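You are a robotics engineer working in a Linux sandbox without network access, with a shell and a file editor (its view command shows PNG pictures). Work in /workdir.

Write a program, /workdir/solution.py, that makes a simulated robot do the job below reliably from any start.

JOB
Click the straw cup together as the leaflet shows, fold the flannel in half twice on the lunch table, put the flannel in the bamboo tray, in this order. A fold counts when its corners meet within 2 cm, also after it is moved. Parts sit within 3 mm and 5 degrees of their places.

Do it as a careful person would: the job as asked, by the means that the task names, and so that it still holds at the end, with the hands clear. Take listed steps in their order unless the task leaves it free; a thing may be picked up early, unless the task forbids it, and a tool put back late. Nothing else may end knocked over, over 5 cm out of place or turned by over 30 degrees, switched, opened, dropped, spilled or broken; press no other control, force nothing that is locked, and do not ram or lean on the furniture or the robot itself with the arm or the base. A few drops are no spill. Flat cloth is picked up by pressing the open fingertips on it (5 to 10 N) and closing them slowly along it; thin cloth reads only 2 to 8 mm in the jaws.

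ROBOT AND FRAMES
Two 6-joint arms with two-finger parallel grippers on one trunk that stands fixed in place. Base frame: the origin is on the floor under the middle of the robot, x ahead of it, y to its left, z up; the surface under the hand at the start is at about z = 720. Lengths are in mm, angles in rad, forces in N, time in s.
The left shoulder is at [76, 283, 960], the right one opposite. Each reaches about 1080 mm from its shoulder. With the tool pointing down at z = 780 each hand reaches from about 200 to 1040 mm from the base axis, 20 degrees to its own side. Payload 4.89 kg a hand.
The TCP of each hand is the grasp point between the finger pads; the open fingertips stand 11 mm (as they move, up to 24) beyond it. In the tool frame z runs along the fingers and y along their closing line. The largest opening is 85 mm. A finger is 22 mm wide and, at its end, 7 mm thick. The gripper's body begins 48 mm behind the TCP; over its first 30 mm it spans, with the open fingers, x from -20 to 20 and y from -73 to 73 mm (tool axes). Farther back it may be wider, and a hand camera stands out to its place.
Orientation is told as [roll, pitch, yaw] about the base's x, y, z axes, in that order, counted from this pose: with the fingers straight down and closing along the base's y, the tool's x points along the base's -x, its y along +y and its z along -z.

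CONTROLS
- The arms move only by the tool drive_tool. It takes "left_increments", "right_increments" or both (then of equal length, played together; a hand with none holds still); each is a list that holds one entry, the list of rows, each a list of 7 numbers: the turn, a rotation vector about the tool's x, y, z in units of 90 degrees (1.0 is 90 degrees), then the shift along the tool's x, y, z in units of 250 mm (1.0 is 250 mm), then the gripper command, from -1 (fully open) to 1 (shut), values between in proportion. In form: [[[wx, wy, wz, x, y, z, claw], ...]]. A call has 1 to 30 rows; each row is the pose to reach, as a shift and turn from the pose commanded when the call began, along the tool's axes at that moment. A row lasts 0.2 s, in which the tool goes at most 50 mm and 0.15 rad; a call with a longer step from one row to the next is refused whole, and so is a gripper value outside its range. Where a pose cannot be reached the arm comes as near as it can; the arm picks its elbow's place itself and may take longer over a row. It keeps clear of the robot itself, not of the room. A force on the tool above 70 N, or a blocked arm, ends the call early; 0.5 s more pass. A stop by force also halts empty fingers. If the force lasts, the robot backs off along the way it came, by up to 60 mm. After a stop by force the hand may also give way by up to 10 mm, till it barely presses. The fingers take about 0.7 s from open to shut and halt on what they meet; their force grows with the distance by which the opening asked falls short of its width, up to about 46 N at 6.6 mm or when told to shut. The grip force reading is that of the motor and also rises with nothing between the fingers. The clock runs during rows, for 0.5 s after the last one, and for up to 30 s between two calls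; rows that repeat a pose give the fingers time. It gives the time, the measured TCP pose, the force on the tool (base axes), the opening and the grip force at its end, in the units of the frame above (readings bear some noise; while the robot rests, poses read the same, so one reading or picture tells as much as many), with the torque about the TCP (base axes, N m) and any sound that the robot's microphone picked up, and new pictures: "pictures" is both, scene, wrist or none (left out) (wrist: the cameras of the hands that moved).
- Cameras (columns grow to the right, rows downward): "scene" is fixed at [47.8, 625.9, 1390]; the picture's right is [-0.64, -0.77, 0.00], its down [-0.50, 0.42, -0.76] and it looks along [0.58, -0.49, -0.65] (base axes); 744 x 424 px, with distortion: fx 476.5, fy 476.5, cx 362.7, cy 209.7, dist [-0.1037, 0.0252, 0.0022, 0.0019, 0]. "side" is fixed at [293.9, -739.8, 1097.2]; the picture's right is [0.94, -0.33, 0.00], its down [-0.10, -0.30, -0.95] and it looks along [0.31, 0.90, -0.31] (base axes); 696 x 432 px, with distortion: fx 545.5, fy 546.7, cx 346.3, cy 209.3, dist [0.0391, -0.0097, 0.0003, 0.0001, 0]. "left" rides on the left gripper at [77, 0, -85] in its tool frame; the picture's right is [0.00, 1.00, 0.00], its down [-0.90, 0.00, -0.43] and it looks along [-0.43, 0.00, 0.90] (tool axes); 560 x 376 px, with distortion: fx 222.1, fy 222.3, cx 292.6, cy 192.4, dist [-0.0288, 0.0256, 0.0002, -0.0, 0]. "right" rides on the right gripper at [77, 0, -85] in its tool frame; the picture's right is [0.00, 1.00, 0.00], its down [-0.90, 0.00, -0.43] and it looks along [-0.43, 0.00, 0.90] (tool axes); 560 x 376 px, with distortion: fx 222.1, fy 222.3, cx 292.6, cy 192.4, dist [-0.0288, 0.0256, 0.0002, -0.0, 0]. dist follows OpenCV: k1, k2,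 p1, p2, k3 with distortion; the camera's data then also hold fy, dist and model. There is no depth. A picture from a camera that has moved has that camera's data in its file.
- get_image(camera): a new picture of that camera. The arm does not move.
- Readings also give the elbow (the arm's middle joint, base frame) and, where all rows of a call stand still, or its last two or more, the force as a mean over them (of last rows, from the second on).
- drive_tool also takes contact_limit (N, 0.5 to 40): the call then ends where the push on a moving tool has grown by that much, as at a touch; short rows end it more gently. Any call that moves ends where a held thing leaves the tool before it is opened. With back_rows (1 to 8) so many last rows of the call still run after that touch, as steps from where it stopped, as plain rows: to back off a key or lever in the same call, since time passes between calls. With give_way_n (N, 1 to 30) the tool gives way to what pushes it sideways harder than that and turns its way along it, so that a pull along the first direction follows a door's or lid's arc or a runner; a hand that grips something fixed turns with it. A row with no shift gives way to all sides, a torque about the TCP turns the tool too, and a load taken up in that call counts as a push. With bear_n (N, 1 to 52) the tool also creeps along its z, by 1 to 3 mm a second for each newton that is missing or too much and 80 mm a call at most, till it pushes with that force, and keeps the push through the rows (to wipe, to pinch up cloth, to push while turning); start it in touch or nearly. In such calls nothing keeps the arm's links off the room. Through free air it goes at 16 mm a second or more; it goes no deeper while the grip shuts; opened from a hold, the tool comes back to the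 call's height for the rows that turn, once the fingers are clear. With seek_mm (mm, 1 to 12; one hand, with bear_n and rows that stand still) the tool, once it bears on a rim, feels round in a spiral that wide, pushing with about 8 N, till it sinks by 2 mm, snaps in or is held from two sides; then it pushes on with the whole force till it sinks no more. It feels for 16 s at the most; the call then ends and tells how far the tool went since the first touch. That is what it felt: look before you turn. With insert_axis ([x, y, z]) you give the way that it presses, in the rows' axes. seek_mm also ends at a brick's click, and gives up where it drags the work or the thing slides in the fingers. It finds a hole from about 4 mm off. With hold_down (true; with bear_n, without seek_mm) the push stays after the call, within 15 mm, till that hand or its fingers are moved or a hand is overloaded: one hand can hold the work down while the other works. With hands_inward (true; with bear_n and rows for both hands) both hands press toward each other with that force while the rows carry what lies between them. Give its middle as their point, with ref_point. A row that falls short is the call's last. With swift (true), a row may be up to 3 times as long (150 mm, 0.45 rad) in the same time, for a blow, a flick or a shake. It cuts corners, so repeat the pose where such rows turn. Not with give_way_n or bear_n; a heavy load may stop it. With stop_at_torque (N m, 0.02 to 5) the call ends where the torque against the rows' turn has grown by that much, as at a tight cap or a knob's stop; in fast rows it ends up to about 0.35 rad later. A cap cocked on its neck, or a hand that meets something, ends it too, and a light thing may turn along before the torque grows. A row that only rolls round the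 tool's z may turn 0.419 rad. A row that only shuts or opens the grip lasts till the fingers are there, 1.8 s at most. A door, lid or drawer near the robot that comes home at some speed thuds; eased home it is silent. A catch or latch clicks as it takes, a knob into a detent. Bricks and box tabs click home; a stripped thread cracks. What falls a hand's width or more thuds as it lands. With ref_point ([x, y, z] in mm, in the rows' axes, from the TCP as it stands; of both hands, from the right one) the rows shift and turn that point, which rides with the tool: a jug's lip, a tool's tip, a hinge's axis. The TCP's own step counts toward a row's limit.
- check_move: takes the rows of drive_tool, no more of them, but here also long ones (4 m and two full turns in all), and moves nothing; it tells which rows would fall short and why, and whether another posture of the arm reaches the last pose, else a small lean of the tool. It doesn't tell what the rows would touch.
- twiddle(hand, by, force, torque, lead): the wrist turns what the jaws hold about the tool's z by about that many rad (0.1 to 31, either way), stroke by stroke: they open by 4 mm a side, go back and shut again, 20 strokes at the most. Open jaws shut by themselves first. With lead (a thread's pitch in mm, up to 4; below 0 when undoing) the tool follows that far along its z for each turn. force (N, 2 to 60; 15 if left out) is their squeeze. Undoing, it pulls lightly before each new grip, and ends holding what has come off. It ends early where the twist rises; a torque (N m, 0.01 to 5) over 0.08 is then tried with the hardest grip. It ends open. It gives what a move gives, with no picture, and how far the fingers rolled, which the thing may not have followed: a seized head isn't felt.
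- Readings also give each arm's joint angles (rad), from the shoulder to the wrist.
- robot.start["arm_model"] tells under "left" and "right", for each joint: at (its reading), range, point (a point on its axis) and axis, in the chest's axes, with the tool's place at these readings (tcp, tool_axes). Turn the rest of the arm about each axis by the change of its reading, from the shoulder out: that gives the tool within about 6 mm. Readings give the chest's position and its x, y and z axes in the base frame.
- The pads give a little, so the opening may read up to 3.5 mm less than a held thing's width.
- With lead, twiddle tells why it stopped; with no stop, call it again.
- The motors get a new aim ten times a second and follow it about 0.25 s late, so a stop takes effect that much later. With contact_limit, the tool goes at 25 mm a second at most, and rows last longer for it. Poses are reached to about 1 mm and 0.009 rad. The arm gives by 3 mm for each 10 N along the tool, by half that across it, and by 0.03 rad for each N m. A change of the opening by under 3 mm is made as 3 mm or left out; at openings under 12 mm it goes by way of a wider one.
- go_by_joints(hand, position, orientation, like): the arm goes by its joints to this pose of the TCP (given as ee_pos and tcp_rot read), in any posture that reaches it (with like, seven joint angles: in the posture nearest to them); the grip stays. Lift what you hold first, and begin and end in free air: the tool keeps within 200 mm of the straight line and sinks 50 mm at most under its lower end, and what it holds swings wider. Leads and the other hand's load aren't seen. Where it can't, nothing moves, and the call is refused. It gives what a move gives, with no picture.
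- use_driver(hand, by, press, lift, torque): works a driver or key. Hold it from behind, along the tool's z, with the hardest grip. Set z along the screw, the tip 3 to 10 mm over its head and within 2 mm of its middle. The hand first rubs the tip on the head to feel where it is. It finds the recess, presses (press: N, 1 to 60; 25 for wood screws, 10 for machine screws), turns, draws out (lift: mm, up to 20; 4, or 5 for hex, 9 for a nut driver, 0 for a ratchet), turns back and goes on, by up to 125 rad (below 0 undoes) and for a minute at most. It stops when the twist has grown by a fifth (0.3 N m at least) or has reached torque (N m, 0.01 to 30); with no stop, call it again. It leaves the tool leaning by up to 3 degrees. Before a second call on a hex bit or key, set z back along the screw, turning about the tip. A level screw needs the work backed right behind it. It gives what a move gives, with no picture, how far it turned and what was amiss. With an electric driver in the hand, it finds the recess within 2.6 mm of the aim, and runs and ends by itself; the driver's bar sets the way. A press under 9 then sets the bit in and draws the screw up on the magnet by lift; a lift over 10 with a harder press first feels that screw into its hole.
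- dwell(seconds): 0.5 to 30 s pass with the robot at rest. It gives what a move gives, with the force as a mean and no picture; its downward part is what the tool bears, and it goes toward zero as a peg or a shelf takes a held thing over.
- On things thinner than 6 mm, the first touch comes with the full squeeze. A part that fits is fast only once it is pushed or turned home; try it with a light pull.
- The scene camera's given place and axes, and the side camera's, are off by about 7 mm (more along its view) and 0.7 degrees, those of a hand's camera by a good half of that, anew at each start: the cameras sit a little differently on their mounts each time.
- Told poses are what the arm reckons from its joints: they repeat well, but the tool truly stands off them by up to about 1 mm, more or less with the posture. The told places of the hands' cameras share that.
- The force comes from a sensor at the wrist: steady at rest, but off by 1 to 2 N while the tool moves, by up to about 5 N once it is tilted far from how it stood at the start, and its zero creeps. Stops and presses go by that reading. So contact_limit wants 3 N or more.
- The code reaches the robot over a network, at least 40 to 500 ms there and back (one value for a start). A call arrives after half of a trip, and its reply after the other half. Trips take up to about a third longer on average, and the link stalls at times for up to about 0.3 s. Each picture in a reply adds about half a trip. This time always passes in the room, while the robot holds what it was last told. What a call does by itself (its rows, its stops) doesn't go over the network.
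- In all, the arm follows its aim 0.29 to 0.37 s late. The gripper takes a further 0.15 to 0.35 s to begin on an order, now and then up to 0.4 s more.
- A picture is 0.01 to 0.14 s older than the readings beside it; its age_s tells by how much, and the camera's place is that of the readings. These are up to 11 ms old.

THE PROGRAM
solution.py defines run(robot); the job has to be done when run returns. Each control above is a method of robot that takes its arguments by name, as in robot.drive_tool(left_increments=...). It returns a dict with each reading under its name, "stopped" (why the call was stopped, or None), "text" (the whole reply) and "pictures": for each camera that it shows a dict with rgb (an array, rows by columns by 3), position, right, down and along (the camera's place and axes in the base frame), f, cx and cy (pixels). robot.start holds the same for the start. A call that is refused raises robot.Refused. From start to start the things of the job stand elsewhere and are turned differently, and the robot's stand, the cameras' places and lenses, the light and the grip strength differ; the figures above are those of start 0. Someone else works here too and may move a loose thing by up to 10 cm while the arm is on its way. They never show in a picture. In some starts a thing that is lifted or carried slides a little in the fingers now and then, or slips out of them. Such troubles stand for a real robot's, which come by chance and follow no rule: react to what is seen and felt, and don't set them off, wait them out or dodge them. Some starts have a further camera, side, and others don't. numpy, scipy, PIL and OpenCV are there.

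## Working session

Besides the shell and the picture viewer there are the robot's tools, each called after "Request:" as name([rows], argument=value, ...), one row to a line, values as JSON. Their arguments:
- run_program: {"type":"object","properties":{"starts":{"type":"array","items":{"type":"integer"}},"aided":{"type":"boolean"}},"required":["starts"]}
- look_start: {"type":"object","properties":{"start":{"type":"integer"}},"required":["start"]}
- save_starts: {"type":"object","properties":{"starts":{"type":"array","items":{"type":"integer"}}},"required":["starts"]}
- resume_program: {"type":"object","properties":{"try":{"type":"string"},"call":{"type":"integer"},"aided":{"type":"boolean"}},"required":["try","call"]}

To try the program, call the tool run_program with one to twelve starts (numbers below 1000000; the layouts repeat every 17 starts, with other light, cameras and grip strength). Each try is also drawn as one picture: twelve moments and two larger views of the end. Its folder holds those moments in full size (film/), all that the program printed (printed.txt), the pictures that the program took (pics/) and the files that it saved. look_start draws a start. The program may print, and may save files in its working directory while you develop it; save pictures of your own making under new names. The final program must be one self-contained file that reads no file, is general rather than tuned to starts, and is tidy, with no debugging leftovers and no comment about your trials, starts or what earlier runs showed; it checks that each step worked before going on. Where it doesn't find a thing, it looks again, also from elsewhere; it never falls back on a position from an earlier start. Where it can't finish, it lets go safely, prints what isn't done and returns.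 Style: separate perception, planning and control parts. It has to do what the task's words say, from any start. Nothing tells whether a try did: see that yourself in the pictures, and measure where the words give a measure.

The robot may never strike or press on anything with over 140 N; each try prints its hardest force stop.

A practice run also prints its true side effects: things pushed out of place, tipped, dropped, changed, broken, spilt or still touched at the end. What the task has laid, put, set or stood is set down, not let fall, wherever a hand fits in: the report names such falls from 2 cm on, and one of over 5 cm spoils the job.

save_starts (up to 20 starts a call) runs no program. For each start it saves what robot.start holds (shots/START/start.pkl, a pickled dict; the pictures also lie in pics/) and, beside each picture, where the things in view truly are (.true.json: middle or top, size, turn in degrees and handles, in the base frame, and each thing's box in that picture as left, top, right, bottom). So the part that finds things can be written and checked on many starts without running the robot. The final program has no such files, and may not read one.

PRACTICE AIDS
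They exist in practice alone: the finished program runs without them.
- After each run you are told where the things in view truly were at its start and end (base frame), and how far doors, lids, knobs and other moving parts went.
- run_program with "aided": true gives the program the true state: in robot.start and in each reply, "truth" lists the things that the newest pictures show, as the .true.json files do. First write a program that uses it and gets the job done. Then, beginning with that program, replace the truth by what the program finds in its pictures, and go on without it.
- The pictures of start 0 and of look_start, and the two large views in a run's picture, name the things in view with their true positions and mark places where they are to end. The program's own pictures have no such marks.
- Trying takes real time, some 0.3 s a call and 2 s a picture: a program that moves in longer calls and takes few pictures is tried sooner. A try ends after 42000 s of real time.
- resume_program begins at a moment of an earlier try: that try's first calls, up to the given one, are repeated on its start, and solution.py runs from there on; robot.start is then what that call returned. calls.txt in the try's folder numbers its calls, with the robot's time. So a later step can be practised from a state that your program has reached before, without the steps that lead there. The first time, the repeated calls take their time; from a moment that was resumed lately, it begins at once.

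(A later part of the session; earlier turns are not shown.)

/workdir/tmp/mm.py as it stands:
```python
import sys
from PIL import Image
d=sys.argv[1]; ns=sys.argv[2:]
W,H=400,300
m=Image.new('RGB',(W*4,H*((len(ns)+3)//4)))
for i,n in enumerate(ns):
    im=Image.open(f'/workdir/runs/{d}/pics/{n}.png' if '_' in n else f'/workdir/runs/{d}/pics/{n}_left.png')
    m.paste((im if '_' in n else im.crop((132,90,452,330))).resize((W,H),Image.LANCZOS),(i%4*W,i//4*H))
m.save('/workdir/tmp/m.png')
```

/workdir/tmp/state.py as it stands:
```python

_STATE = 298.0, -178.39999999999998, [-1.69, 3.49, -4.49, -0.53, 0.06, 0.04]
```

```bash
cd /workdir && cat src/f_clothplan.py src/d_table.py
```

```text
# ---------------------------------------------------------------------------
# Planning: the flannel
# ---------------------------------------------------------------------------

def fingertips_at(place, axes, gap, side=None):
    """The pose that puts the middle of the fingertips, or the pad of the finger on one side, at a place."""
    if side is not None:
        place = place - axes[:, 1] * np.sign(axes[:, 1] @ side) * gap / 2
    return Way(place - axes[:, 2] * finger_reach(gap), axes)


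@dataclass
class Pinch:
    """Open fingers for the cloth: the inner one pins it at a spot, the outer one turns its edge up."""
    spot: np.ndarray
    outward: np.ndarray
    yaw: float
    opening: float
    thickness: float    # by how much the inner finger is likely to stand higher
    lean: float = 30.0  # the most that the wrist leans

    def turned(self, angle):
        return replace(self, outward=turn(Z, angle) @ self.outward, yaw=self.yaw + angle)

    def leaning(self, place, lean, gap):
        """The hand with the inner fingertip at a place and the wrist leaned outward."""
        return fingertips_at(place, leaned(pointing_down(self.yaw), self.outward, lean), gap, -self.outward)

    def pose(self, inner, outer, gap):
        """The hand with its fingertips at these heights, as far as a moderate lean allows."""
        lean = np.degrees(np.arcsin(np.clip((inner - outer) / (gap + 7), -1, 1))).clip(-self.lean, self.lean)
        return self.leaning(at(self.spot, inner), lean, gap)

    def closing(self, inner, outer):
        """Rows that shut the fingers with their tips kept at these heights.

        They go slowly, so that the inner one stays on its spot however much they lag behind the arm.
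        """
        steps = int(self.opening / 3.2)
        asked = np.repeat(np.linspace(self.opening, 0, steps + 1), 2)
        asked[-4:] = 0      # a last short step would be left out
        actual = self.opening * (1 - (np.arange(len(asked)) - 1.5) / (2 * steps))
        return [self.pose(inner, outer, gap)._replace(opening=order)
                for order, gap in zip(asked, actual.clip(min(self.thickness, 11), self.opening))]

    def opening_up(self, inner, outer):
        """Rows that open the fingers with their tips kept at these heights, and lift them."""
        asked = np.r_[np.linspace(self.thickness + 4, self.opening, 12), self.opening, self.opening]
        return ([self.pose(inner, outer, actual)._replace(opening=order)
                 for order, actual in zip(asked, np.r_[self.thickness, asked])]
                + [self.pose(inner + 60, outer + 60, self.opening)])


def corner_pinch(tips, centre, side, base):
    """Along the diagonal of the right (side -1) or left (1) one of two corners.

    Of the two ways to hold the hand, it takes the one that leaves the corner untwisted when the cloth is laid.
    """
    tip = tips[side > 0]
    inward = unit(tip.inward + unit(centre - tip.place))
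    hem_is_far = np.cross(tips[1].place - tips[0].place, centre - tips[0].place)[2] > 0
    yaw = heading(inward) + 90 * side * (1 if hem_is_far else -1)
    if abs(wrap(yaw - heading(tip.place - base))) > 155:
        yaw += 180
    return Pinch(tip.place + CORNER_FLAP * inward, -inward, yaw, CORNER_FLAP + 22, thickness=5)


def laying_ways(scene, y, side):
    """One hand's way to lower the hanging cloth past the table's edge and draw it flat onto the top.

    side is 1 for the left hand and -1 for the right one.
    """
    course = ((-20, 330, 90, 0), (-20, 210, 90, 0), (75, 180, 80, 0), (190, 100, 65, 0),
              (268, 65, 50, 0), (320, 58, 45, 0), (308, 34, 45, 8))
    return [Way(np.array([scene.edge + ahead, y - side * slack, z]), pointing_down(-side * yaw))
            for ahead, z, yaw, slack in course]


def smoothing_ways(held, side):
    """From the end of the laying: the fingers open, and the inner one strokes the corner out flat."""
    outward = towards(45 * side)
    return ([Way(held.place + (8 + i) * outward, None, 24) for i in range(3)]
            + [Way(held.place + away * outward + up * Z) for away, up in ((20, -2.5), (55, -2.5), (60, 90))])


class Fold:
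    """One hand's part in a fold that brings a place on the cloth's edge to a goal.

    The fingers take a flap there, at a slant to the fold's direction. At the goal the rear finger pins the
    cloth while the front one lets the flap drop; then the rear one brushes over it.
    """

    def __init__(self, start, goal, flap, slant, thickness, wanted_yaw, arch):
        outward, self.onward = towards(heading(start - goal) + slant), towards(heading(goal - start) - slant)
        self.pinch = Pinch(start - flap * outward, outward, nearest_yaw(outward, wanted_yaw), flap + 12, thickness, 7)
        self.end = at(goal - flap * self.onward, 3 + 1.5 * thickness)
        self.flap, self.spin, self.arch = flap, -2 * slant, arch

    def over(self):
        """The arch to just above the goal."""
        pinch, ways = self.pinch, []
        for t, offset in zip(np.linspace(0, 1, 9)[1:], self.arch):
            place = at(pinch.spot + (self.end - pinch.spot) * (1 - np.cos(np.pi * t)) / 2, self.end[2]) + offset
            lean = (1 - t) * pinch.lean - t * PINNING_LEAN
            ways.append(pinch.turned(self.spin * t).leaning(place, lean, pinch.thickness))
        return ways

    def back(self):
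        """The arch the other way, to where it began."""
        return self.over()[-2::-1] + [self.pinch.pose(15, 15, self.pinch.thickness)]

    def out(self):
        """Pin, open slowly, brush and rise."""
        gap, wide = self.pinch.thickness, self.flap + 12
        hand, pin = replace(self.pinch.turned(self.spin), outward=self.onward), self.end - gap * self.onward
        asked = np.r_[0, 0, 0, np.arange(gap + 3.5, wide, 3.5), wide, wide]
        lift = np.r_[6, 2, np.zeros(len(asked) - 2)]
        rows = [hand.leaning(pin + z * Z, PINNING_LEAN, max(actual, gap))._replace(opening=order)
                for order, actual, z in zip(asked, np.r_[0, asked], lift)]
        return rows + [hand.leaning(pin + away * self.flap * self.onward + up * Z, PINNING_LEAN, wide)
                       for away, up in ((0, 11 + 1.2 * gap), (.9, 13 + 1.2 * gap), (.9, 90))]


def aimed(corners, place, aim):
    """A place shifted by an aim: toward the robot and to the left, along the cloth's sides."""
    leftward = unit(corners[0] - corners[1])
    return place + aim[0] * np.cross(Z, leftward) + aim[1] * leftward


def first_fold(corners, side):
    """For the left (side 1) or the right (-1) hand: the far hem goes onto the near one."""
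    near, far = (corners[0], corners[3]) if side > 0 else (corners[1], corners[2])
    arch = np.outer(FIRST_ARCH, Z) - side * np.outer(BOW[side], Y)
    return Fold(far, aimed(corners, near, FIRST_FOLD_AIM[side]), FIRST_FLAP, side * 45, 4, -70 * side, arch)


def second_fold(strip):
    """The strip's right end goes onto its left end."""
    corners = [strip.outermost(towards(strip.heading + side * 135), 6) for side in (1, -1)]
    left, right = (aimed(corners, corner, (-SECOND_HOLD, 0)) for corner in corners)
    return Fold(right, aimed(corners, left, SECOND_FOLD_AIM), SECOND_FLAP, 0, 8, 0, np.outer(SECOND_ARCH, Z))


def open_corner(packet, facing):
    """Tip and outward direction of the packet's corner that faces about this way."""
    outward = towards(facing + wrap(packet.heading + 45 - facing, 90))
    return packet.outermost(outward, 16), outward


def push_to_edge(packet, facing, edge, z):
    """The open fingers push the packet's creased side along an arc, till its corner juts out over the table's edge."""
    tip, outward = open_corner(packet, facing)
    onward, spin = turn(Z, 45) @ outward, wrap(180 - heading(outward))
    behind = packet.centre - (((packet.centre - packet.border) @ onward).max() + 7) * onward
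    travel = edge - OVERHANG + distance(tip, packet.centre) - packet.centre[0]
    turns = [turn(Z, spin * t) for t in np.linspace(0, 1, 9)]
    course = np.cumsum([0 * X] + [(a + b) @ onward for a, b in zip(turns, turns[1:])], 0)
    axes = pointing_down(nearest_yaw(np.cross(Z, onward), 0))
    hands = [(behind - 14 * onward, axes)] + [(packet.centre + shift * travel / course[-1, 0]
                                               + spun @ (behind - packet.centre), spun @ axes)
                                              for shift, spun in zip(course, turns)]
    hands.append((hands[-1][0] - 12 * turns[-1] @ onward, hands[-1][1]))
    return [fingertips_at(at(place, z), axes, WIDE_OPEN)._replace(opening=WIDE_OPEN) for place, axes in hands]


def jutting_corner_pinch(packet, lean):
    """The leaning hand gets one finger under the packet's corner and turns it up, then the other one comes down.

    Gives the pinch, the ways to under the corner and the rows from there.
    """
    tip, outward = open_corner(packet, 180)
    yaw, slope = nearest_yaw(outward, 80), np.radians(lean)
    axes = leaned(pointing_down(yaw), outward, lean)

    def lower_finger(inward, z, gap=WIDE_OPEN):
        return fingertips_at(at(tip - inward * outward, z), axes, gap, outward)._replace(opening=gap)

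    depth = min(WIDE_OPEN * np.sin(slope) - PACKET_TOP + 3, 26)
    under = depth * np.tan(slope) + 1
    asked = np.r_[np.linspace(WIDE_OPEN, 36, 9), np.linspace(32, 0, 9).repeat(2)]
    rows = [lower_finger(under + 2, 4)] + [lower_finger(under + 12, PACKET_TOP - 4, max(gap, 7))._replace(opening=order)
                                           for order, gap in zip(asked, np.r_[WIDE_OPEN, asked])]
    pinch = Pinch(tip - (under + 18) * outward, outward, yaw, 54, 7, lean)
    return pinch, [lower_finger(-9, 55), lower_finger(-9, -2), lower_finger(under, -depth)], rows


def beyond_rim(points, tray):
    """How far the outermost of these points lies outside the tray."""
    return np.abs((points - tray.centre) @ turn(Z, tray.heading))[..., :2].max() - TRAY_SIDE / 2


def carry_ways(pinch, packet_centre, tray):
    """The ways that lift the packet by its corner and lay it in the tray, far end first; and the pinch there."""
    arrival = 80 + wrap(tray.heading + 45 - 80, 90)
    spin = arrival - heading(pinch.outward) % 360
    there = replace(pinch.turned(spin), spot=at(tray.centre, 0) + turn(Z, spin) @ (pinch.spot - packet_centre - 6 * pinch.outward))
    ways = [hand.leaning(at(hand.spot - slope * rise * hand.outward, level + rise), hand.lean, hand.thickness)
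            for hand, level, slope, rises in ((pinch, PACKET_TOP, .6, (25, CARRYING_HEIGHT - PACKET_TOP)),
                                              (there, RELEASE, .85, (CARRYING_HEIGHT - RELEASE, 0)))
            for rise in rises]
    return ways, there


# ---------------------------------------------------------------------------
# Perception: table, board, tray and flannel
# ---------------------------------------------------------------------------

Rectangle = namedtuple('Rectangle', 'centre heading corners')
Tip = namedtuple('Tip', 'place inward fault')


def seen_from_above(view, image, centre, size, step, angle=0):
    """The image laid out on the level of centre (rows along angle), where it is valid, and the places."""
    rows, columns = (np.arange(-s / 2, s / 2 + step / 2, step) for s in size)
    places = centre + rows[:, None, None] * towards(angle) + columns[None, :, None] * towards(angle + 90)
    pixels = view.project(places).astype(np.float32)
    laid_out = cv2.remap(image.astype(np.float32), pixels, None, cv2.INTER_LINEAR)
    valid = cv2.remap(view.clear.astype(np.float32), pixels, None, cv2.INTER_LINEAR) > .99
    return laid_out, valid, places


def find_table_edge(view):
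    """x of the table's near edge, where the dark floor meets the light top; or None."""
    light, valid, places = seen_from_above(view, view.value, at((400, view.eye[1]), 0), (500, 700), 1)
    rows = np.flatnonzero(valid.mean(1) > .5)
    if len(rows) < 120:
        return None
    profile = np.array([np.percentile(light[r][valid[r]], 65) for r in rows])
    rise = np.convolve(profile, np.r_[np.ones(50), np.full(6, 9), np.full(6, -9), -np.ones(50)] / 104, 'valid')
    return float(places[rows[np.argmax(rise) + 56], 0, 0]) if rise.max() > .15 else None


def find_rectangle(views, sides, near, spread):
    """The rectangle with these sides whose edges show best within spread of a place; or None."""
    step, best, best_score = 2.5, None, .42
    half = np.round(np.array(sides) / 2 / step).astype(int)
    size = [2 * spread + 1.2 * max(sides)] * 2
    for angle in np.arange(0, 90 if sides[0] == sides[1] else 180, 2.5):
        strength, seen = np.zeros(2, object), 0
        for view in views:
            tone, valid, places = seen_from_above(view, np.log(view.rgb.mean(2) + .05), near, size, step, angle)
            valid = cv2.erode(valid.astype(np.float32), np.ones((5, 5)))
            slopes = [np.abs(cv2.Sobel(tone, cv2.CV_32F, k, 1 - k)) / 8 for k in (0, 1)]
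            for k in (0, 1):
                strength[k] = strength[k] + np.clip((slopes[k] - slopes[1 - k]) / .05, 0, 1) * valid
            seen = seen + valid
        scores = []
        for k in (0, 1):
            box = (int(1.7 * half[1 - k]) | 1, 3)[::1 - 2 * k]
            line = cv2.blur(strength[k], box) / np.maximum(cv2.blur(seen, box), .35)
            scores += [np.roll(line, s * half[k], k) for s in (1, -1)]
        score = np.sqrt(np.clip(scores, 0, 1)).mean(0) ** 2 * (np.linalg.norm(places - near, axis=-1) < spread)
        if score.max() > best_score:
            centre = places.reshape(-1, 3)[np.argmax(score)]
            corners = [centre + a * sides[0] / 2 * towards(angle) + b * sides[1] / 2 * towards(angle + 90)
                       for a, b in ((1, 1), (-1, 1), (-1, -1), (1, -1))]
            best, best_score = Rectangle(centre, float(angle), np.array(corners)), score.max()
    return best


class Patch:
    """The flannel's outline as seen from above."""

    def __init__(self, border, whole):
        self.border, self.whole = border, whole
        flat = border[:, :2].astype(np.float32)
        moments = cv2.moments(flat)
        self.area = moments['m00']
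        self.centre = np.array([moments['m10'] / self.area, moments['m01'] / self.area, 0])
        _, self.extents, angle = cv2.minAreaRect(flat)
        self.heading = wrap(angle, 90)

    def corners(self):
        """Near left, near right, far right and far left corner, from lines through its four sides."""
        tips = [self.border[np.argmax(self.border @ towards(self.heading + a))] for a in (135, -135, -45, 45)]
        lines = []
        for a, b in zip(tips, np.roll(tips, -1, 0)):
            length, way = distance(a, b), unit(b - a)
            along, off = (self.border - a) @ way, (self.border - a) @ np.cross(Z, way)
            on_side = (along > .08 * length) & (along < .92 * length) & (np.abs(off) < 35)
            if on_side.sum() < 10:
                return np.array(tips)
            dx, dy, x, y = cv2.fitLine(self.border[on_side, :2].astype(np.float32), cv2.DIST_L1, 0, .01, .01).ravel()
            lines.append((dy, -dx, dx * y - dy * x))
        crossings = np.cross(np.roll(lines, 1, 0), lines)
        return crossings / (crossings[:, 2:] + 1e-12) * [1, 1, 0]

    def outermost(self, outward, depth):
        """The tip of the outline in a direction; sideways it is the middle of all within a depth of that."""
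        reach = self.border @ outward
        middle = self.border[reach > reach.max() - depth].mean(0)
        return middle + (reach.max() - middle @ outward) * outward

    def sides(self):
        """Lengths of the near, right, far and left side."""
        corners = self.corners()
        return np.linalg.norm(np.roll(corners, -1, 0) - corners, axis=1)

    def raggedness(self):
        """How far the outline strays from its four straight sides."""
        corners = self.corners()
        polygon = corners[:, :2].astype(np.float32)
        strays = [abs(cv2.pointPolygonTest(polygon, (float(x), float(y)), True)) for x, y, _ in self.border[::4]]
        return max(max(strays), max(np.linalg.norm(self.border - c, axis=1).min() for c in corners))

    def is_neat(self, folds):
        """Tells whether it is the outline of the whole cloth, folded in half so many times."""
        share, sides = self.area / CLOTH_SIDE ** 2, self.sides()
        if folds == 0:
            return share > .92 and np.abs(sides - CLOTH_SIDE).max() < 25 and self.raggedness() < 22
        if folds == 1:
            return share < .6 and np.all(np.abs(sides - CLOTH_SIDE * np.array([1.02, .49] * 2)) < [32, 19] * 2)
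        return .2 < share < .34 and max(self.extents) < .66 * CLOTH_SIDE

    def tips(self, arm_length=40):
        """Pointed places of the outline; a true corner has little fault: straight arms, nearly square."""
        count = len(self.border)
        k = int(arm_length * count / np.linalg.norm(np.diff(self.border, axis=0), axis=1).sum())
        before, after = (unit(np.roll(self.border, shift, 0) - self.border) for shift in (k, -k))
        inward = unit(before + after)
        opening = np.degrees(np.arccos((before * after).sum(1).clip(-1, 1)))
        polygon, found = self.border[:, :2].astype(np.float32), []
        for i in np.argsort(opening)[:(opening < 135).sum()]:
            probe = self.border[i] + 8 * inward[i]
            if (cv2.pointPolygonTest(polygon, (float(probe[0]), float(probe[1])), False) > 0
                    and all(distance(self.border[i], t.place) > 45 for t in found)):
                bend = sum(np.std((self.border[(i + sign * np.arange(k)) % count] - self.border[i])
                                  @ np.cross(Z, way[i])) for sign, way in ((-1, before), (1, after)))
                found.append(Tip(self.border[i], inward[i], 8 * bend + max(0, abs(opening[i] - 82) - 15)))
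        return found

    def hem_length(self, a, b):
        """The shorter way round the outline's hull between two places."""
        hull = cv2.convexHull(self.border[:, :2].astype(np.float32))[:, 0]
        walked = np.r_[0, np.cumsum(np.linalg.norm(np.roll(hull, -1, 0) - hull, axis=1))]
        start, end = (walked[np.argmin(np.linalg.norm(hull - p[:2], axis=1))] for p in (a, b))
        return abs(wrap(end - start, walked[-1]))

    def corner_pairs(self, side):
        """Pairs of tips, those first that may be the two ends of one hem and lie toward a side."""
        def doubt(pair):
            surplus = self.hem_length(pair[0].place, pair[1].place) - CLOTH_SIDE
            return max(2 * surplus, -.25 * surplus) + sum(t.fault - .1 * t.place @ side for t in pair)

        return sorted((pair for pair in combinations(self.tips(), 2)
                       if distance(pair[0].place, pair[1].place) > 90), key=doubt)


def find_flannel(view, table_edge, level=3.0):
    """The largest patch in the flannel's colour on the table; or None."""
    smooth = cv2.GaussianBlur(view.rgb, (0, 0), .7)
    yellow = (1 - smooth[..., 2] / np.maximum(smooth[..., 1], .02)) * ((view.hue > 15) & (view.hue < 68))
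    laid_out, valid, places = seen_from_above(view, yellow * (view.value > .25),
                                              at((table_edge + 195, view.eye[1]), level), (550, 1100), 1)
    core = cv2.erode(((laid_out > .44) & valid).astype(np.uint8), np.ones((15, 15))) > 0
    if core.sum() < 2500:
        return None
    threshold = (np.median(laid_out[core]) + np.median(laid_out[valid & (laid_out < .4) & (laid_out > .05)])) / 2
    mask = cv2.morphologyEx(((laid_out > threshold) & valid).astype(np.uint8), cv2.MORPH_OPEN,
                            cv2.getStructuringElement(cv2.MORPH_ELLIPSE, (7, 7)))
    borders = cv2.findContours(mask, cv2.RETR_EXTERNAL, cv2.CHAIN_APPROX_NONE)[0]
    columns, rows = max(borders, key=cv2.contourArea)[:, 0].T
    at_limit = cv2.erode(valid.astype(np.uint8), np.ones((7, 7)))[rows, columns] == 0
    return Patch(places[rows, columns] * [1, 1, 0], whole=at_limit.sum() < 10)
```

```bash
cd /workdir && cat src/g_control.py src/j_run.py src/b_view.py
```

```text
# ---------------------------------------------------------------------------
# Control
# ---------------------------------------------------------------------------

class Arm:
    """One arm: its readings, the pose last commanded, and its simple moves."""

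    def __init__(self, rig, side):
        self.rig, self.side, self.camera = rig, side, Camera()
        self.base = at(rig.robot.start['arm_model'][side]['point'][0], 0)
        self.aim = Way(self.tcp, self.tool_axes, WIDE_OPEN)

    def reading(self, name):
        return np.array(self.rig.readings[f'{self.side}_{name}'], float)

    @property
    def tcp(self):
        return self.reading('ee_pos') - self.rig.table_height * Z

    @property
    def tool_axes(self):
        return Rotation.from_euler('xyz', self.reading('tcp_rot')).as_matrix() @ pointing_down(0)

    @property
    def gap(self):
        return float(self.reading('finger_gap'))

    @property
    def force(self):
        return self.reading('contact_force')

    @property
    def laden(self):
        return self.gap > 1.5 and self.reading('grip_force') > 4

    @property
    def yaw(self):
        return attitude(self.aim.axes, heading(self.aim.place - self.base))[1]

    def take_pose_as_aim(self):
        self.aim = Way(self.tcp, self.tool_axes, self.aim.opening)

    def row(self, way):
        turning = Rotation.from_matrix(self.aim.axes.T @ way.axes).as_rotvec() / (np.pi / 2)
        shift = (way.place - self.aim.place) @ self.aim.axes / 250
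        return [float(v) for v in (*turning, *shift, np.clip(1 - 2 * way.opening / WIDE_OPEN, -1, 1))]

    def between(self, start, end, count):
        """Poses from one to another, turning the way that the wrist's last joint allows."""
        (lean, yaw), (last_lean, last_yaw) = (attitude(w.axes, heading(w.place - self.base)) for w in (start, end))
        return [Way(start.place + t * (end.place - start.place),
                    Rotation.from_rotvec(lean + t * (last_lean - lean)).as_matrix()
                    @ pointing_down(yaw + t * (last_yaw - yaw)), end.opening)
                for t in np.arange(1, count + 1) / count]

    def rows_needed(self, start, end, step):
        axes = [start.axes] + [way.axes for way in self.between(start, end, 6)]
        turning = 6 * max(Rotation.from_matrix(a.T @ b).magnitude() for a, b in zip(axes, axes[1:]))
        return max(1, int(np.ceil(max(np.linalg.norm(end.place - start.place) / step, turning / .135))))

    def can_reach(self, *ways):
        rows, start = [], self.aim
        for way in ways:
            way = way._replace(opening=self.aim.opening)
            rows += [self.row(w) for w in self.between(start, way, 4)]
            start = way
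        return 'short' not in self.rig.robot.check_move(**{f'{self.side}_increments': [rows]})['text']

    def go(self, *ways, **options):
        return self.rig.drive({self: ways}, **options)

    def look(self, *ways, **options):
        """Move, come to rest and take a picture."""
        self.go(*(ways or [Way()]), hold=2, pictures='wrist', **options)
        return View(self.rig.pictures[self.side], self.camera, self.rig.table_height,
                    self.tcp, self.tool_axes, self.gap)

    def risen(self, level):
        return within_reach(self.aim._replace(place=at(self.aim.place, max(level, self.aim.place[2]))), self.base)

    def over_to(self, way, level=TRAVEL_LEVEL):
        """The ways that rise to a level, cross, and come down to a pose, or as near to it as the arm reaches."""
        level = max(level, min(self.aim.place[2], way.place[2]))
        above = way._replace(place=at(way.place, max(level, way.place[2])))
        return [self.risen(level), within_reach(above, self.base), within_reach(way, self.base)]

    def shift(self, by, **options):
        return self.go(Way(self.aim.place + by), **options)

    def touch(self, place, force, step=4):
        """Move toward a place; tells whether something was met on the way."""
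        return self.go(Way(place), step=step, contact_limit=force)

    def centre(self, point, target):
        """Bring a point of the tool frame exactly above a target."""
        for _ in range(3):
            error = (target - self.tcp - self.tool_axes @ point) * [1, 1, 0]
            if np.linalg.norm(error) < .25:
                break
            self.shift(error, hold=1)

    def press(self, force, resting, until):
        """Push down, by steps, till the force has grown this much or a condition holds; then ease off."""
        start = self.tcp[2]
        for share in (.5, .8, 1, 1, 1):
            missing = share * force - (self.force[2] - resting)
            if until() or start - self.tcp[2] > 9 or (share == 1 and missing < 2):
                break
            self.shift(-GIVE * abs(self.aim.axes[2, 2]).clip(.5) * max(missing, 2) * Z, step=3, hold=1)
        for _ in range(3):
            if self.force[2] - resting > 4:
                self.shift(GIVE * (self.force[2] - resting) * Z)

    def tap_for_hole(self, rim):
        """Set a long part down at ever more places around, where dragging its tip would only swing it.

        rim is the hand's level when the tip meets the rim.
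        """
        middle = self.aim.place
        around = [radius * towards(angle) for radius, count in ((1.8, 6), (3.6, 12)) for angle in np.arange(count) * 360 / count]
        for offset in [0 * X] + around:
            self.go(Way(at(self.aim.place, rim + 4)), Way(at(middle + offset, rim + 4)), hold=1)
            if not self.touch(at(middle + offset, rim - 10), 3.5, step=1.5):
                return

    def feel_for_hole(self):
        self.go(Way(), hold=2, bear_n=12, seek_mm=4, insert_axis=[float(v) for v in -Z @ self.aim.axes])
        self.shift(Z * GIVE * max(self.force[2], 0))
        self.take_pose_as_aim()

    def let_go(self):
        """Set down whatever the fingers hold, open them and rise."""
        if self.aim.opening == WIDE_OPEN and self.tcp[2] > TRAVEL_LEVEL:
            return
        self.take_pose_as_aim()
        if self.laden:
            self.go(Way(at(self.aim.place, 28)), step=4, contact_limit=5, lenient=True)
        self.go(Way(opening=min(self.gap + 24, WIDE_OPEN)), hold=2, lenient=True)
        self.go(self.risen(TRAVEL_LEVEL), step=25, lenient=True)


class Rig:
    """The robot: plays ways as rows, for one arm or both together."""

    def __init__(self, robot):
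        self.robot, self.readings, self.pictures = robot, robot.start, {}
        self.table_height, self.clicks = TABLE_HEIGHT, 0
        self.left, self.right = Arm(self, 'left'), Arm(self, 'right')

    def set_table_level(self, z):
        self.table_height += z
        for arm in (self.left, self.right):
            arm.aim = arm.aim._replace(place=arm.aim.place - z * Z)

    def drive(self, paths, step=45, hold=0, pictures=None, lenient=False, **options):
        """Tells whether the move was stopped; a stop that the options do not ask for is a Trouble."""
        poses = {arm: [arm.aim] for arm in paths}
        for ways in zip(*paths.values()):
            ends = {arm: Way(*(old if new is None else new for old, new in zip(poses[arm][-1], way)))
                    for arm, way in zip(paths, ways)}
            count = max(arm.rows_needed(poses[arm][-1], ends[arm], step) for arm in paths)
            for arm in paths:
                poses[arm] += arm.between(poses[arm][-1], ends[arm], count)
        poses = {arm: rows[1:] + rows[-1:] * hold for arm, rows in poses.items()}
        while any(poses.values()):
            count = min(self._rows_for_a_call(arm, rows) for arm, rows in poses.items())
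            wanted = {'pictures': pictures} if pictures and all(len(rows) == count for rows in poses.values()) else {}
            stopped = self._play({arm: rows[:count] for arm, rows in poses.items()}, lenient, **options, **wanted)
            loosened = re.search(r'row (\d+).*left the tool', str(stopped))
            if loosened:        # whether the hold is lost is told by the opening, after the move
                return self.drive({arm: rows[max(int(loosened[1]) - 1, 0):] for arm, rows in poses.items()},
                                  step, 0, pictures, lenient, **options)
            if stopped and not (options or lenient):
                raise Trouble(f'a move was stopped: {stopped}')
            if stopped:
                return True
            poses = {arm: rows[count:] for arm, rows in poses.items()}
        return False

    @staticmethod
    def _rows_for_a_call(arm, rows):
        turned = [Rotation.from_matrix(arm.aim.axes.T @ way.axes).magnitude() for way in rows[:30]]
        return next((i for i, angle in enumerate(turned) if angle > 2.9), len(turned))

    def _play(self, poses, lenient, **options):
        rows = {f'{arm.side}_increments': [[arm.row(way) for way in ways]] for arm, ways in poses.items()}
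        try:
            reply = self.robot.drive_tool(**rows, **options)
        except self.robot.Refused as refusal:
            raise Trouble(f'a move was refused: {refusal}') from refusal
        self.readings, self.pictures = reply, reply.get('pictures', {})
        self.clicks += any(sound in str(reply.get('heard', '')) for sound in ('snap', 'click'))
        for arm, ways in poses.items():
            arm.aim = ways[-1]
        short = [arm for arm in poses if f'{arm.side} hand out of reach' in reply['text']]
        for arm in poses:
            adrift = np.linalg.norm(arm.force) < 2.5 and np.linalg.norm(arm.tcp - arm.aim.place) > 2
            if reply['stopped'] or short or adrift:
                arm.take_pose_as_aim()
        if short and not lenient:
            raise Trouble(f'the {short[0].side} hand does not reach')
        return reply['stopped'] or bool(short)


def persist(rig, step, tries, recover=None):
    """Run a step till it ends without a Trouble; after each one the hands let go, and recover prepares the next try."""
    for attempt in range(tries):
        try:
            if attempt and recover:
                recover()
            return step()
        except Trouble:
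            for arm in (rig.left, rig.right):
                arm.let_go()
            if attempt == tries - 1:
                raise


# ---------------------------------------------------------------------------
# The whole job
# ---------------------------------------------------------------------------

def run(robot):
    rig, scene = Rig(robot), Scene()
    lookout = Lookout(rig, scene)
    cup, flannel = CupJob(rig, scene, lookout), FlannelJob(rig, scene)
    steps = (('find the things', lookout.survey, 2, True),
             ('clear the holder out of the way', cup.clear_the_strip, 1, True),
             ('click the cup together', cup.assemble, 1, False),
             ('fold the flannel twice', flannel.fold, 1, True),
             ('put the flannel in the tray', flannel.put_in_tray, 1, True))
    rig.left.go(*rig.left.over_to(Way(np.array([560.0, 330, 335]), pointing_down(0), WIDE_OPEN)), lenient=True)
    for index, (name, step, tries, needed_later) in enumerate(steps):
        try:
            persist(rig, step, tries)
        except Trouble as trouble:
            print(f'Not done: {name} ({trouble}).')
            if needed_later:
                for later in steps[index + 1:]:
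                    print(f'Not done: {later[0]}.')
                return
# ---------------------------------------------------------------------------
# Perception: pictures
# ---------------------------------------------------------------------------

class Camera:
    """What has been learnt about a hand camera."""

    def __init__(self):
        self.mount = np.zeros(6)    # shift (mm) and turn (rad) from the told place, in its own axes
        self.gains = None           # colour balance that gives the table a set tone


class View:
    """A hand camera's picture without lens distortion, with the hand's pose at that time."""

    def __init__(self, shot, camera, table_height, tcp, tool_axes, gap):
        self.camera, self.tcp, self.tool_axes, self.gap = camera, tcp, tool_axes, gap
        self.told_eye = np.array(shot['position'], float) - table_height * Z
        u, _, vt = np.linalg.svd(np.column_stack([shot['right'], shot['down'], shot['along']]))
        self.told_axes = u @ vt
        self.focal = np.array([shot['f'], shot.get('fy', shot['f'])], float)
        self.centre = np.array([shot['cx'], shot['cy']], float)
        raw = np.asarray(shot['rgb'])[..., :3].astype(np.float32)
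        self.size = np.array(raw.shape[1::-1])
        matrix = np.array([[self.focal[0], 0, self.centre[0]], [0, self.focal[1], self.centre[1]], [0, 0, 1]])
        maps = cv2.initUndistortRectifyMap(matrix, np.array(shot.get('dist', np.zeros(5)), float), None,
                                           matrix, tuple(int(n) for n in self.size), cv2.CV_32FC1)
        raw = cv2.remap(raw, *maps, cv2.INTER_CUBIC, borderMode=cv2.BORDER_REPLICATE).clip(0, 255)
        inside = np.all([(m >= 1) & (m <= n - 2) for m, n in zip(maps, self.size)], 0)
        self.clear = inside & ~self._hand_mask()
        if camera.gains is None:
            camera.gains = table_balance(raw[self.clear])
        self.burnt = raw.max(2) > 250
        self.rgb = raw * camera.gains
        self.rgb /= np.percentile(self.rgb[self.clear].max(1), 75)
        hsv = cv2.cvtColor(cv2.GaussianBlur(self.rgb, (0, 0), .6), cv2.COLOR_RGB2HSV)
        self.hue, self.saturation, self.value = cv2.split(hsv)
        self._masks = {}

    def pose(self, mount=None):
        mount = self.camera.mount if mount is None else mount
        return (self.told_eye + self.told_axes @ mount[:3],
                self.told_axes @ Rotation.from_rotvec(mount[3:]).as_matrix())

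    @property
    def eye(self):
        return self.pose()[0]

    def project(self, points, mount=None):
        eye, axes = self.pose(mount)
        local = (np.asarray(points, float) - eye) @ axes
        return local[..., :2] / np.maximum(local[..., 2:], 1) * self.focal + self.centre

    def on_level(self, pixels, z):
        """Where the rays of these pixels meet the level z."""
        eye, axes = self.pose()
        flat = (np.asarray(pixels, float) - self.centre) / self.focal
        rays = np.concatenate([flat, np.ones_like(flat[..., :1])], -1) @ axes.T
        return eye + rays * (z - eye[2]) / np.minimum(rays[..., 2:], -1e-3)

    def sample(self, image, pixels):
        return map_coordinates(image.astype(np.float32, copy=False), [pixels[..., 1], pixels[..., 0]], order=1)

    def _hand_mask(self):
        mask = np.zeros(self.size[::-1], np.uint8)
        for corners in box_corners(hand_boxes(self.gap)[2:]):
            pixels = self.project(self.tcp + corners @ self.tool_axes.T)
            cv2.fillConvexPoly(mask, cv2.convexHull(pixels.clip(-3000, 3000).astype(np.int32)), 1)
        return cv2.dilate(mask, np.ones((9, 9), np.uint8)) > 0

    def behind_hand(self, points, margin=1.5):
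        """Which points the fingers hide."""
        start = (points - self.tcp) @ self.tool_axes
        way = (self.eye - self.tcp) @ self.tool_axes - start
        way = np.where(np.abs(way) < 1e-6, 1e-6, way)
        boxes = hand_boxes(self.gap)[2:, :, None]
        a, b = (boxes[:, 0] - margin - start) / way, (boxes[:, 1] + margin - start) / way
        enter, leave = np.minimum(a, b).max(2), np.maximum(a, b).min(2)
        return ((enter < leave) & (leave > 0) & (enter < 1)).any(0)

    def mask(self, kind):
        """The pixels in a part's colour."""
        if kind.name not in self._masks:
            found = np.any([((self.hue - low) % 360 <= high - low) & (self.saturation >= pale) & (self.saturation <= full)
                            for low, high, pale, full in kind.colours], 0)
            self._masks[kind.name] = (found & (self.value > .1)).astype(np.float32)
        return self._masks[kind.name]


def table_balance(pixels):
    """Channel gains from a picture that mostly shows the light wooden table."""
    brightness = pixels.sum(1)
    light = pixels[brightness > np.percentile(brightness, 45)]
    unburnt = light[light.max(1) < 250]
    tone = np.median(unburnt if len(unburnt) > 2000 else light, 0)
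    return (np.array([1, .87, .64]) / tone).astype(np.float32)
```

```bash
cd /workdir && cat tmp/build.py tmp/var.py tmp/pk5.py tmp/mkres.py; python3 tmp/pk5.py 052 | grep -v peek
```

```text
import glob,sys
src=''.join(open(f).read() for f in sorted(glob.glob('/workdir/src/[a-y]_*.py')))
for extra in sys.argv[1:]: src+=open(f'/workdir/tmp/{extra}.py').read()
open('/workdir/solution.py','w').write(src); compile(src,'solution.py','exec'); print(len(src.split('\n')),'lines')


_CAP = 800
_PEEK = {'carry_to_tray'}
def _variant(k):
    log('VAR', k, 'M')
import sys,glob,re,numpy as np
# corners in order of height on the table, in the hand's frame: outward, lateral, z; offsets from the bottom one
for d in sorted(glob.glob(f'/workdir/runs/{sys.argv[1]}_start*')):
    if len(sys.argv)>2 and d.split('start')[1] not in sys.argv[2:]: continue
    L=open(d+'/log.txt').read().split('\n'); print(d[-3:]); i=[k for k,l in enumerate(L) if l.startswith('>> put_in_tray')][0]
    C=np.array(eval(re.search(r'\[\[.*?\]\]',[l for l in L[:i] if 'CLOTH seen' in l][-1])[0])); top=np.argmax(C[:,2]); bot=np.argmin(C[:,2])
    idx={(0,1):[0,3,2,1],(1,0):[1,2,3,0],(0,3):[0,1,2,3],(3,0):[3,2,1,0],(1,2):[1,0,3,2],(2,1):[2,3,0,1],(2,3):[2,1,0,3],(3,2):[3,0,1,2]}.get((bot,top),np.argsort(C[:,2]))
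    g='';P=np.zeros(3);yaw=0;ln='';hd=135
    for l in L[i-4:]:
        if re.match(r'   [\d.]+ l n',l): P=np.array(eval(re.search(r'> (\[.*?\])',l)[1])); g=re.search(r' g([\d.]+/[\d.]+)',l)[1]; yaw=float(re.search(r' y(-?\d+)',l)[1]); ln=re.search(r' l(\d+) ',l)[1]
        if l.startswith('<< observe'): h=float(re.search(r'hd (\S+)',l)[1])+45
        if l.startswith('   CLOTH'):
            C=np.array(eval(re.search(r'\[\[.*?\]\]',l)[0]))[idx]; c=np.r_[eval(re.search(r' c (\[.*?\])',l)[1]),0]
            if 'seen' in l: a=np.degrees(np.arctan2(*(C.mean(0)-c)[1::-1])); a=np.radians(a+(h-a+45)%90-45)
            elif not g: continue
            else: a=np.radians(yaw+90)
            R=np.array([[np.cos(a),np.sin(a),0],[np.sin(a),-np.cos(a),0],[0,0,1]]).T; f=lambda v:' '.join(f'{x:4.0f}' for x in v)
            print(f"  {l.split()[1]} g{g:10} z{P[2]:4.0f} y{yaw:4.0f} l{ln:2} B {f((C[0]-P*[1,1,0])@R)} | "+' | '.join(f((k-C[0])@R) for k in C[1:]),'| c',f(((c-C[0])@R)[:2]),'max',l.split('max')[1])
import sys,re,subprocess
d=f'/workdir/runs/{sys.argv[1]}'; L=open(d+'/log.txt').read().split('\n')
e=[l for l in L if 'EDGE' in l][0]; edge=float(e.split()[1]); by=eval(re.search(r'Rect\((\[.*?\])',e)[1])[1]+118; m=eval(re.search(r'mount (\[.*?\])',e)[1])
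i=[k for k,l in enumerate(L) if l.startswith('>> put_in_tray')][0]
t=[l.split()[0] for l in L[:i] if re.match(r'   [\d.]+ [lr] n',l)][-1]
call=[l.split()[0] for l in open(d+'/calls.txt') if f' {t} s' in l]
open('/workdir/tmp/state.py','w').write(f'\n_STATE = {edge}, {by}, {m}\n')
print('call',call,t); subprocess.run(['python3','/workdir/tmp/build.py','dbg','res','state']+sys.argv[2:])
402
  seen g           z   0 y   0 l   B -292  436    3 |   -1   -6    4 |   11    4    5 |    4    3   28 | c  -91    4 max  15
  seen g           z   0 y   0 l   B -422   31    0 |   -0   -7    6 |   10    3    6 |    5    2   30 | c  -91    4 max  14
  seen g85.0/0.0   z 205 y  -0 l8  B  119  -57    8 |    0   -9    4 |   12    1    4 |   12   -7   19 | c  -90   -4 max  15
403
  seen g           z   0 y   0 l   B -198  492    3 |    1   -1   13 |   -5  -11   14 |   -4   -7   31 | c  -96   -1 max  12
  seen g           z   0 y   0 l   B -363  165   -1 |   -1   -2   18 |   -5  -12   17 |   -2   -7   32 | c  -95   -0 max  13
  seen g85.3/0.0   z 206 y   0 l8  B  121  -52    8 |   -0    1   13 |   -5  -11   13 |   -1   -8   20 | c  -97   -3 max  13
404
  seen g           z   0 y   0 l   B -235  375    3 |    3   -3    6 |    9   -1   11 |    6   -2   29 | c  -90   -2 max  9
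  seen g           z   0 y   0 l   B -323   70    1 |    3   -1    6 |   10   -0   11 |    6   -2   29 | c  -91   -2 max  10
  seen g85.2/0.2   z 205 y  -0 l8  B   42  -35    8 |    8   -8    5 |   16   -3   10 |   14  -14   20 | c  -87  -10 max  20
405
  seen g           z   0 y   0 l   B -244  352    3 |   -0    1    6 |    0   -4   11 |   -2    3   30 | c  -94    4 max  8
  seen g           z   0 y   0 l   B -320   16   -1 |    0    1    8 |    1   -4   14 |   -1    3   33 | c  -93    1 max  7
  seen g85.2/0.1   z 206 y   0 l8  B  126  -51    8 |    2   -2    6 |    3   -9   12 |    4  -10   25 | c  -91   -3 max  10
406
  seen g           z   0 y   0 l   B -223  472    3 |    0   -1    6 |   -1   11   11 |    4    6   27 | c  -94    5 max  12
  seen g           z   0 y   0 l   B -368  138    2 |   -0   -2    6 |   -1   11   12 |    3    4   28 | c  -95    5 max  13
  seen g85.2/0.1   z 204 y  -0 l8  B  124  -64    8 |    0   -3    6 |    2   12   10 |    6   -6   13 | c  -96    1 max  18
407
  seen g           z   0 y   0 l   B -291  446    3 |    3   -3    6 |    6    5   11 |    3   -1   26 | c  -93    3 max  9
  seen g           z   0 y   0 l   B -416   48   -1 |    3   -3    8 |    7    5   14 |    3   -2   29 | c  -92    2 max  9
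  seen g85.2/0.0   z 205 y   0 l8  B   79  -55    8 |    2   -9    6 |    9    4    9 |   10  -14   17 | c  -92   -7 max  17
408
  seen g           z   0 y   0 l   B -188  433    3 |    1   -2    6 |    8    3   11 |    6   -2   25 | c  -93    4 max  9
  seen g           z   0 y   0 l   B -323  121    0 |    1   -2    6 |    8    5   11 |    6   -2   26 | c  -92   -3 max  10
  seen g84.7/0.0   z 205 y   0 l8  B  130  -22    0 |    1   -2    6 |    8    5   11 |    6   -2   26 | c  -92    2 max  10
409
  seen g           z   0 y   0 l   B -223  469    3 |   -2   -2    8 |   -6  -12   12 |   -6    1   31 | c  -99    2 max  13
  seen g           z   0 y   0 l   B -355  147   -1 |   -1   -3   10 |   -5  -12   14 |   -4    0   32 | c  -97    2 max  13
  seen g85.3/0.0   z 205 y  -0 l8  B   47  -44    8 |    1   -3    5 |    3  -20   10 |    3  -13   30 | c  -91   -5 max  20
410
  seen g           z   0 y   0 l   B -202  317    3 |    5   -5    6 |    9   -2   12 |    2   -3   30 | c  -91   -2 max  9
  seen g           z   0 y   0 l   B -271   63   -1 |    5   -4    9 |   10   -1   15 |    4   -4   32 | c  -90   -2 max  10
  seen g85.1/0.1   z 205 y  -0 l8  B   40  -38    8 |    5   -8    6 |   13   -4   11 |    8  -13   20 | c  -92   -8 max  15
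411
  seen g           z   0 y   0 l   B -274  480    3 |   -3    0    6 |   -2   -1   11 |    2    1   28 | c  -94    5 max  5
  seen g           z   0 y   0 l   B -423   53    1 |   -2   -1    6 |   -1   -1   12 |    3   -0   29 | c  -93    4 max  5
  seen g85.3/0.0   z 205 y  -0 l8  B   78  -59    8 |   -1   -1    6 |    2   -1   11 |   10  -11   16 | c  -93   -6 max  15
412
  seen g           z   0 y   0 l   B -327  424    3 |   -5   -7    6 |   -5   -2   12 |   -2   -4   28 | c  -99    4 max  8
  seen g           z   0 y   0 l   B -417    1   -1 |   -4   -8    8 |   -4   -3   14 |   -0   -5   31 | c  -97    2 max  9
  seen g84.6/0.1   z 206 y   0 l8  B   79  -57    8 |    0   -6    5 |    2   -7   11 |    5  -14   17 | c  -93   -5 max  15
415
  seen g           z   0 y   0 l   B -321  324    3 |    1   -2    5 |    2  -13    4 |   -1  -10   17 | c  -94   -5 max  13
  seen g           z   0 y   0 l   B -377   -8  -14 |    7   -1   14 |    8  -14   17 |    6  -10   32 | c  -87   -6 max  16
  seen g84.8/0.0   z 206 y   0 l8  B   60  -39    8 |    6   -4    5 |    4  -25    5 |    6  -25   20 | c  -91  -19 max  25
```

View /workdir/runs/052_start408/pics/103_right.png

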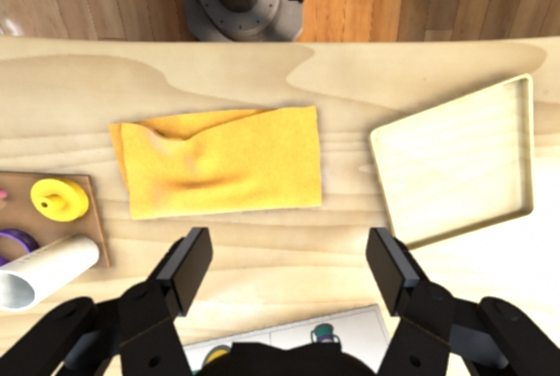

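```bash
cd /workdir && python3 tmp/mm.py 052_start408 120 121 122 123 124 127; grep -n "put_in_tray" -A45 runs/052_start408/log.txt | cut -c1-220 | head -90
```

```text
209:>> put_in_tray
210->> carry_to_tray
211-   355.2 r n6 [596.2, 155.9, 52.6] > [596.9, 155.8, 53.2] y4 l0 F[0.3, 0.6, -0.5] g85.1/0.0 wrist  
212-   CLOTH peek [[425.0, 206.0, 3.0], [419.0, 208.0, 28.0], [421.0, 214.0, 14.0], [423.0, 205.0, 9.0]] open 0.27 top 33.0 c [498.0, 149.0] max 9
213-   361.7 r n26 [485.3, 179.8, 12.6] > [485.5, 179.2, 12.3] y45 l0 F[0.1, 0.3, -0.2] g85.1/0.0 wrist  
214-   CLOTH peek [[323.0, 122.0, 0.0], [317.0, 120.0, 26.0], [315.0, 127.0, 11.0], [322.0, 120.0, 6.0]] open 0.27 top 32.0 c [415.0, 119.0] max 10
215-   363.5 r n2 [485.3, 179.8, 72.6] > [486.2, 179.8, 72.6] y45 l0 F[0.2, 0.6, -0.6] g85.1/0.1 wrist  
216-   CLOTH peek [[323.0, 122.0, 0.0], [317.0, 120.0, 26.0], [315.0, 127.0, 11.0], [322.0, 120.0, 6.0]] open 0.27 top 32.0 c [415.0, 119.0] max 10
217->> observe right [369.0, 113.5, 0.0] 8 300
218-   367.0 r n11 [433.4, 113.5, 205.1] > [433.3, 113.7, 205.4] y0 l8 F[-0.1, 1.0, -0.6] g85.1/0.2 wrist  
219-<< find_flannel . Patch(whole True area 0.355 c [389.0, 137.0] hd -44.8 sides [85.0, 218.0, 186.0, 296.0] rag 56 corners [[280.0, 262.0], [268.0, 177.0], [408.0, 10.0], [546.0, 134.0]] tips [[304.3, 256.8], [268.8, 1
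220-<< observe  Patch(whole True area 0.355 c [389.0, 137.0] hd -44.8 sides [85.0, 218.0, 186.0, 296.0] rag 56 corners [[280.0, 262.0], [268.0, 177.0], [408.0, 10.0], [546.0, 134.0]] tips [[304.3, 256.8], [268.8, 198.4],
221-   CLOTH seen [[323.0, 122.0, 0.0], [317.0, 120.0, 26.0], [315.0, 127.0, 11.0], [322.0, 120.0, 6.0]] open 0.27 top 32.0 c [415.0, 119.0] max 10
222->> find_tray
223-   371.2 r n14 [519.0, -381.5, 260.0] > [518.8, -382.0, 261.4] y0 l0 F[-0.1, 0.9, -0.4] g85.1/0.1  
224-   373.7 l n7 [648.4, 408.5, 305.1] > [648.2, 409.2, 304.8] y-0 l8 F[0.2, 0.1, 0.7] g84.7/0.0 wrist  
225-<< find_rectangle (.) Rect([520.6, 414.8, 18.0] 20.0)
226-<< find_tray  Rect([520.6, 414.8, 18.0] 20.0)
227-   TRUE tray ([519.0, 421.0, 729.0], 20.0)
228-   REACH (Way([286.7, 198.3, 89.6] yaw 90 lean 38), Way([286.7, 198.3, 32.6] yaw 90 lean 38), Way([317.0, 198.5, 8.6] yaw 90 lean 38)) left hand would fall short: row 4, 5, 6, 7, 8, 9, 10, 11, 12 (row 4: the arm woul
229-   REACH (Way([290.2, 198.4, 86.6] yaw 90 lean 32), Way([290.2, 198.4, 29.6] yaw 90 lean 32), Way([316.4, 198.4, 5.6] yaw 90 lean 32)) left hand would fall short: row 4, 5, 6, 7, 8, 9, 10, 11, 12 (row 4: the arm woul
230-   REACH (Way([292.8, 198.4, 83.9] yaw 90 lean 27), Way([292.8, 198.4, 26.9] yaw 90 lean 27), Way([312.8, 198.4, 9.3] yaw 90 lean 27)) left hand would fall short: row 4, 5, 6, 7, 8, 9, 10, 11, 12 (row 4: the arm woul
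231-   REACH (Way([295.2, 198.4, 80.9] yaw 90 lean 22), Way([295.2, 198.4, 23.9] yaw 90 lean 22), Way([310.4, 198.4, 13.0] yaw 90 lean 22)) left hand would fall short: row 4, 5, 6, 7, 8, 9, 10, 11, 12 (row 4: the arm wou
232-!! carry_to_tray: the left hand does not reach the flannel
233->> let_go
234->> let_go
235->> observe left [389.0, 137.4, 0.0] 12 300
236-   379.7 l n12 [453.4, 137.4, 205.1] > [454.1, 137.6, 205.1] y0 l8 F[0.8, 0.3, 0.5] g84.7/0.0 wrist  
237-<< find_flannel . Patch(whole True area 0.348 c [382.0, 145.0] hd 42.0 sides [306.0, 177.0, 266.0, 62.0] rag 51 corners [[244.0, 271.0], [397.0, 6.0], [529.0, 124.0], [307.0, 270.0]] tips [[266.4, 219.8], [405.4, 15.
238-<< observe  Patch(whole True area 0.348 c [382.0, 145.0] hd 42.0 sides [306.0, 177.0, 266.0, 62.0] rag 51 corners [[244.0, 271.0], [397.0, 6.0], [529.0, 124.0], [307.0, 270.0]] tips [[266.4, 219.8], [405.4, 15.2], [5
239-   CLOTH seen [[323.0, 122.0, 0.0], [317.0, 120.0, 26.0], [315.0, 127.0, 11.0], [322.0, 120.0, 6.0]] open 0.27 top 32.0 c [415.0, 119.0] max 10
240->> carry_to_tray
241-   382.8 l n8 [549.0, 378.5, 250.0] > [549.0, 379.1, 250.4] y-0 l0 F[0.1, -0.3, 0.0] g84.7/0.0  
242-   387.2 r n17 [457.1, 212.5, 52.6] > [457.7, 212.8, 52.5] y42 l0 F[0.5, 0.4, -0.3] g85.1/0.0 wrist  
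243-   CLOTH peek [[323.0, 122.0, 0.0], [317.0, 120.0, 26.0], [315.0, 127.0, 11.0], [322.0, 120.0, 6.0]] open 0.27 top 32.0 c [415.0, 119.0] max 10
244-!! carry_to_tray: the right hand does not reach
245->> let_go
246->> let_go
247-   395.4 r n3 [513.8, 271.5, 12.9] > [513.7, 271.5, 13.0] y45 l0 F[0.2, 0.4, -0.5] g85.1/0.1  
248-   396.7 r n9 [513.8, 271.5, 215.0] > [513.7, 271.5, 22.6] y45 l0 F[0.0, 0.6, -0.7] g85.1/0.0 True right hand out of reach, approached as far as the arm can: row 1 (row 1: the arm would meet the other arm; short by 1
249->> observe left [382.3, 145.1, 0.0] 12 300
250-!! observe: the right hand does not reach
251->> let_go
252->> let_go
253-   399.8 r n3 [513.6, 271.4, 22.5] > [513.6, 271.5, 22.6] y45 l0 F[-0.1, 0.7, -0.7] g85.1/0.1  
254-   401.1 r n8 [513.6, 271.4, 215.0] > [513.6, 271.5, 22.6] y45 l0 F[0.1, 0.6, -0.5] g85.1/0.1 True right hand out of reach, approached as far as the arm can: row 1 (row 1: the arm would meet the other arm; short by 2
255:!! put_in_tray: the right hand does not reach
256->> let_go
257->> let_go
258-   402.9 r n3 [513.6, 271.5, 22.6] > [513.6, 271.5, 22.6] y45 l0 F[0.0, 0.6, -0.6] g85.1/0.1  
259-   404.2 r n8 [513.6, 271.5, 215.0] > [513.6, 271.5, 22.6] y45 l0 F[0.1, 0.6, -0.6] g85.1/0.1 True right hand out of reach, approached as far as the arm can: row 1 (row 1: the arm would meet the other arm; short by 2
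260-REAL 926Traceback (most recent call last):
  File "/workdir/tmp/mm.py", line 7, in <module>
    im=Image.open(f'/workdir/runs/{d}/pics/{n}.png' if '_' in n else f'/workdir/runs/{d}/pics/{n}_left.png')
    fp = builtins.open(filename, "rb")
FileNotFoundError: [Errno 2] No such file or directory: '/workdir/runs/052_start408/pics/120_left.png'
```

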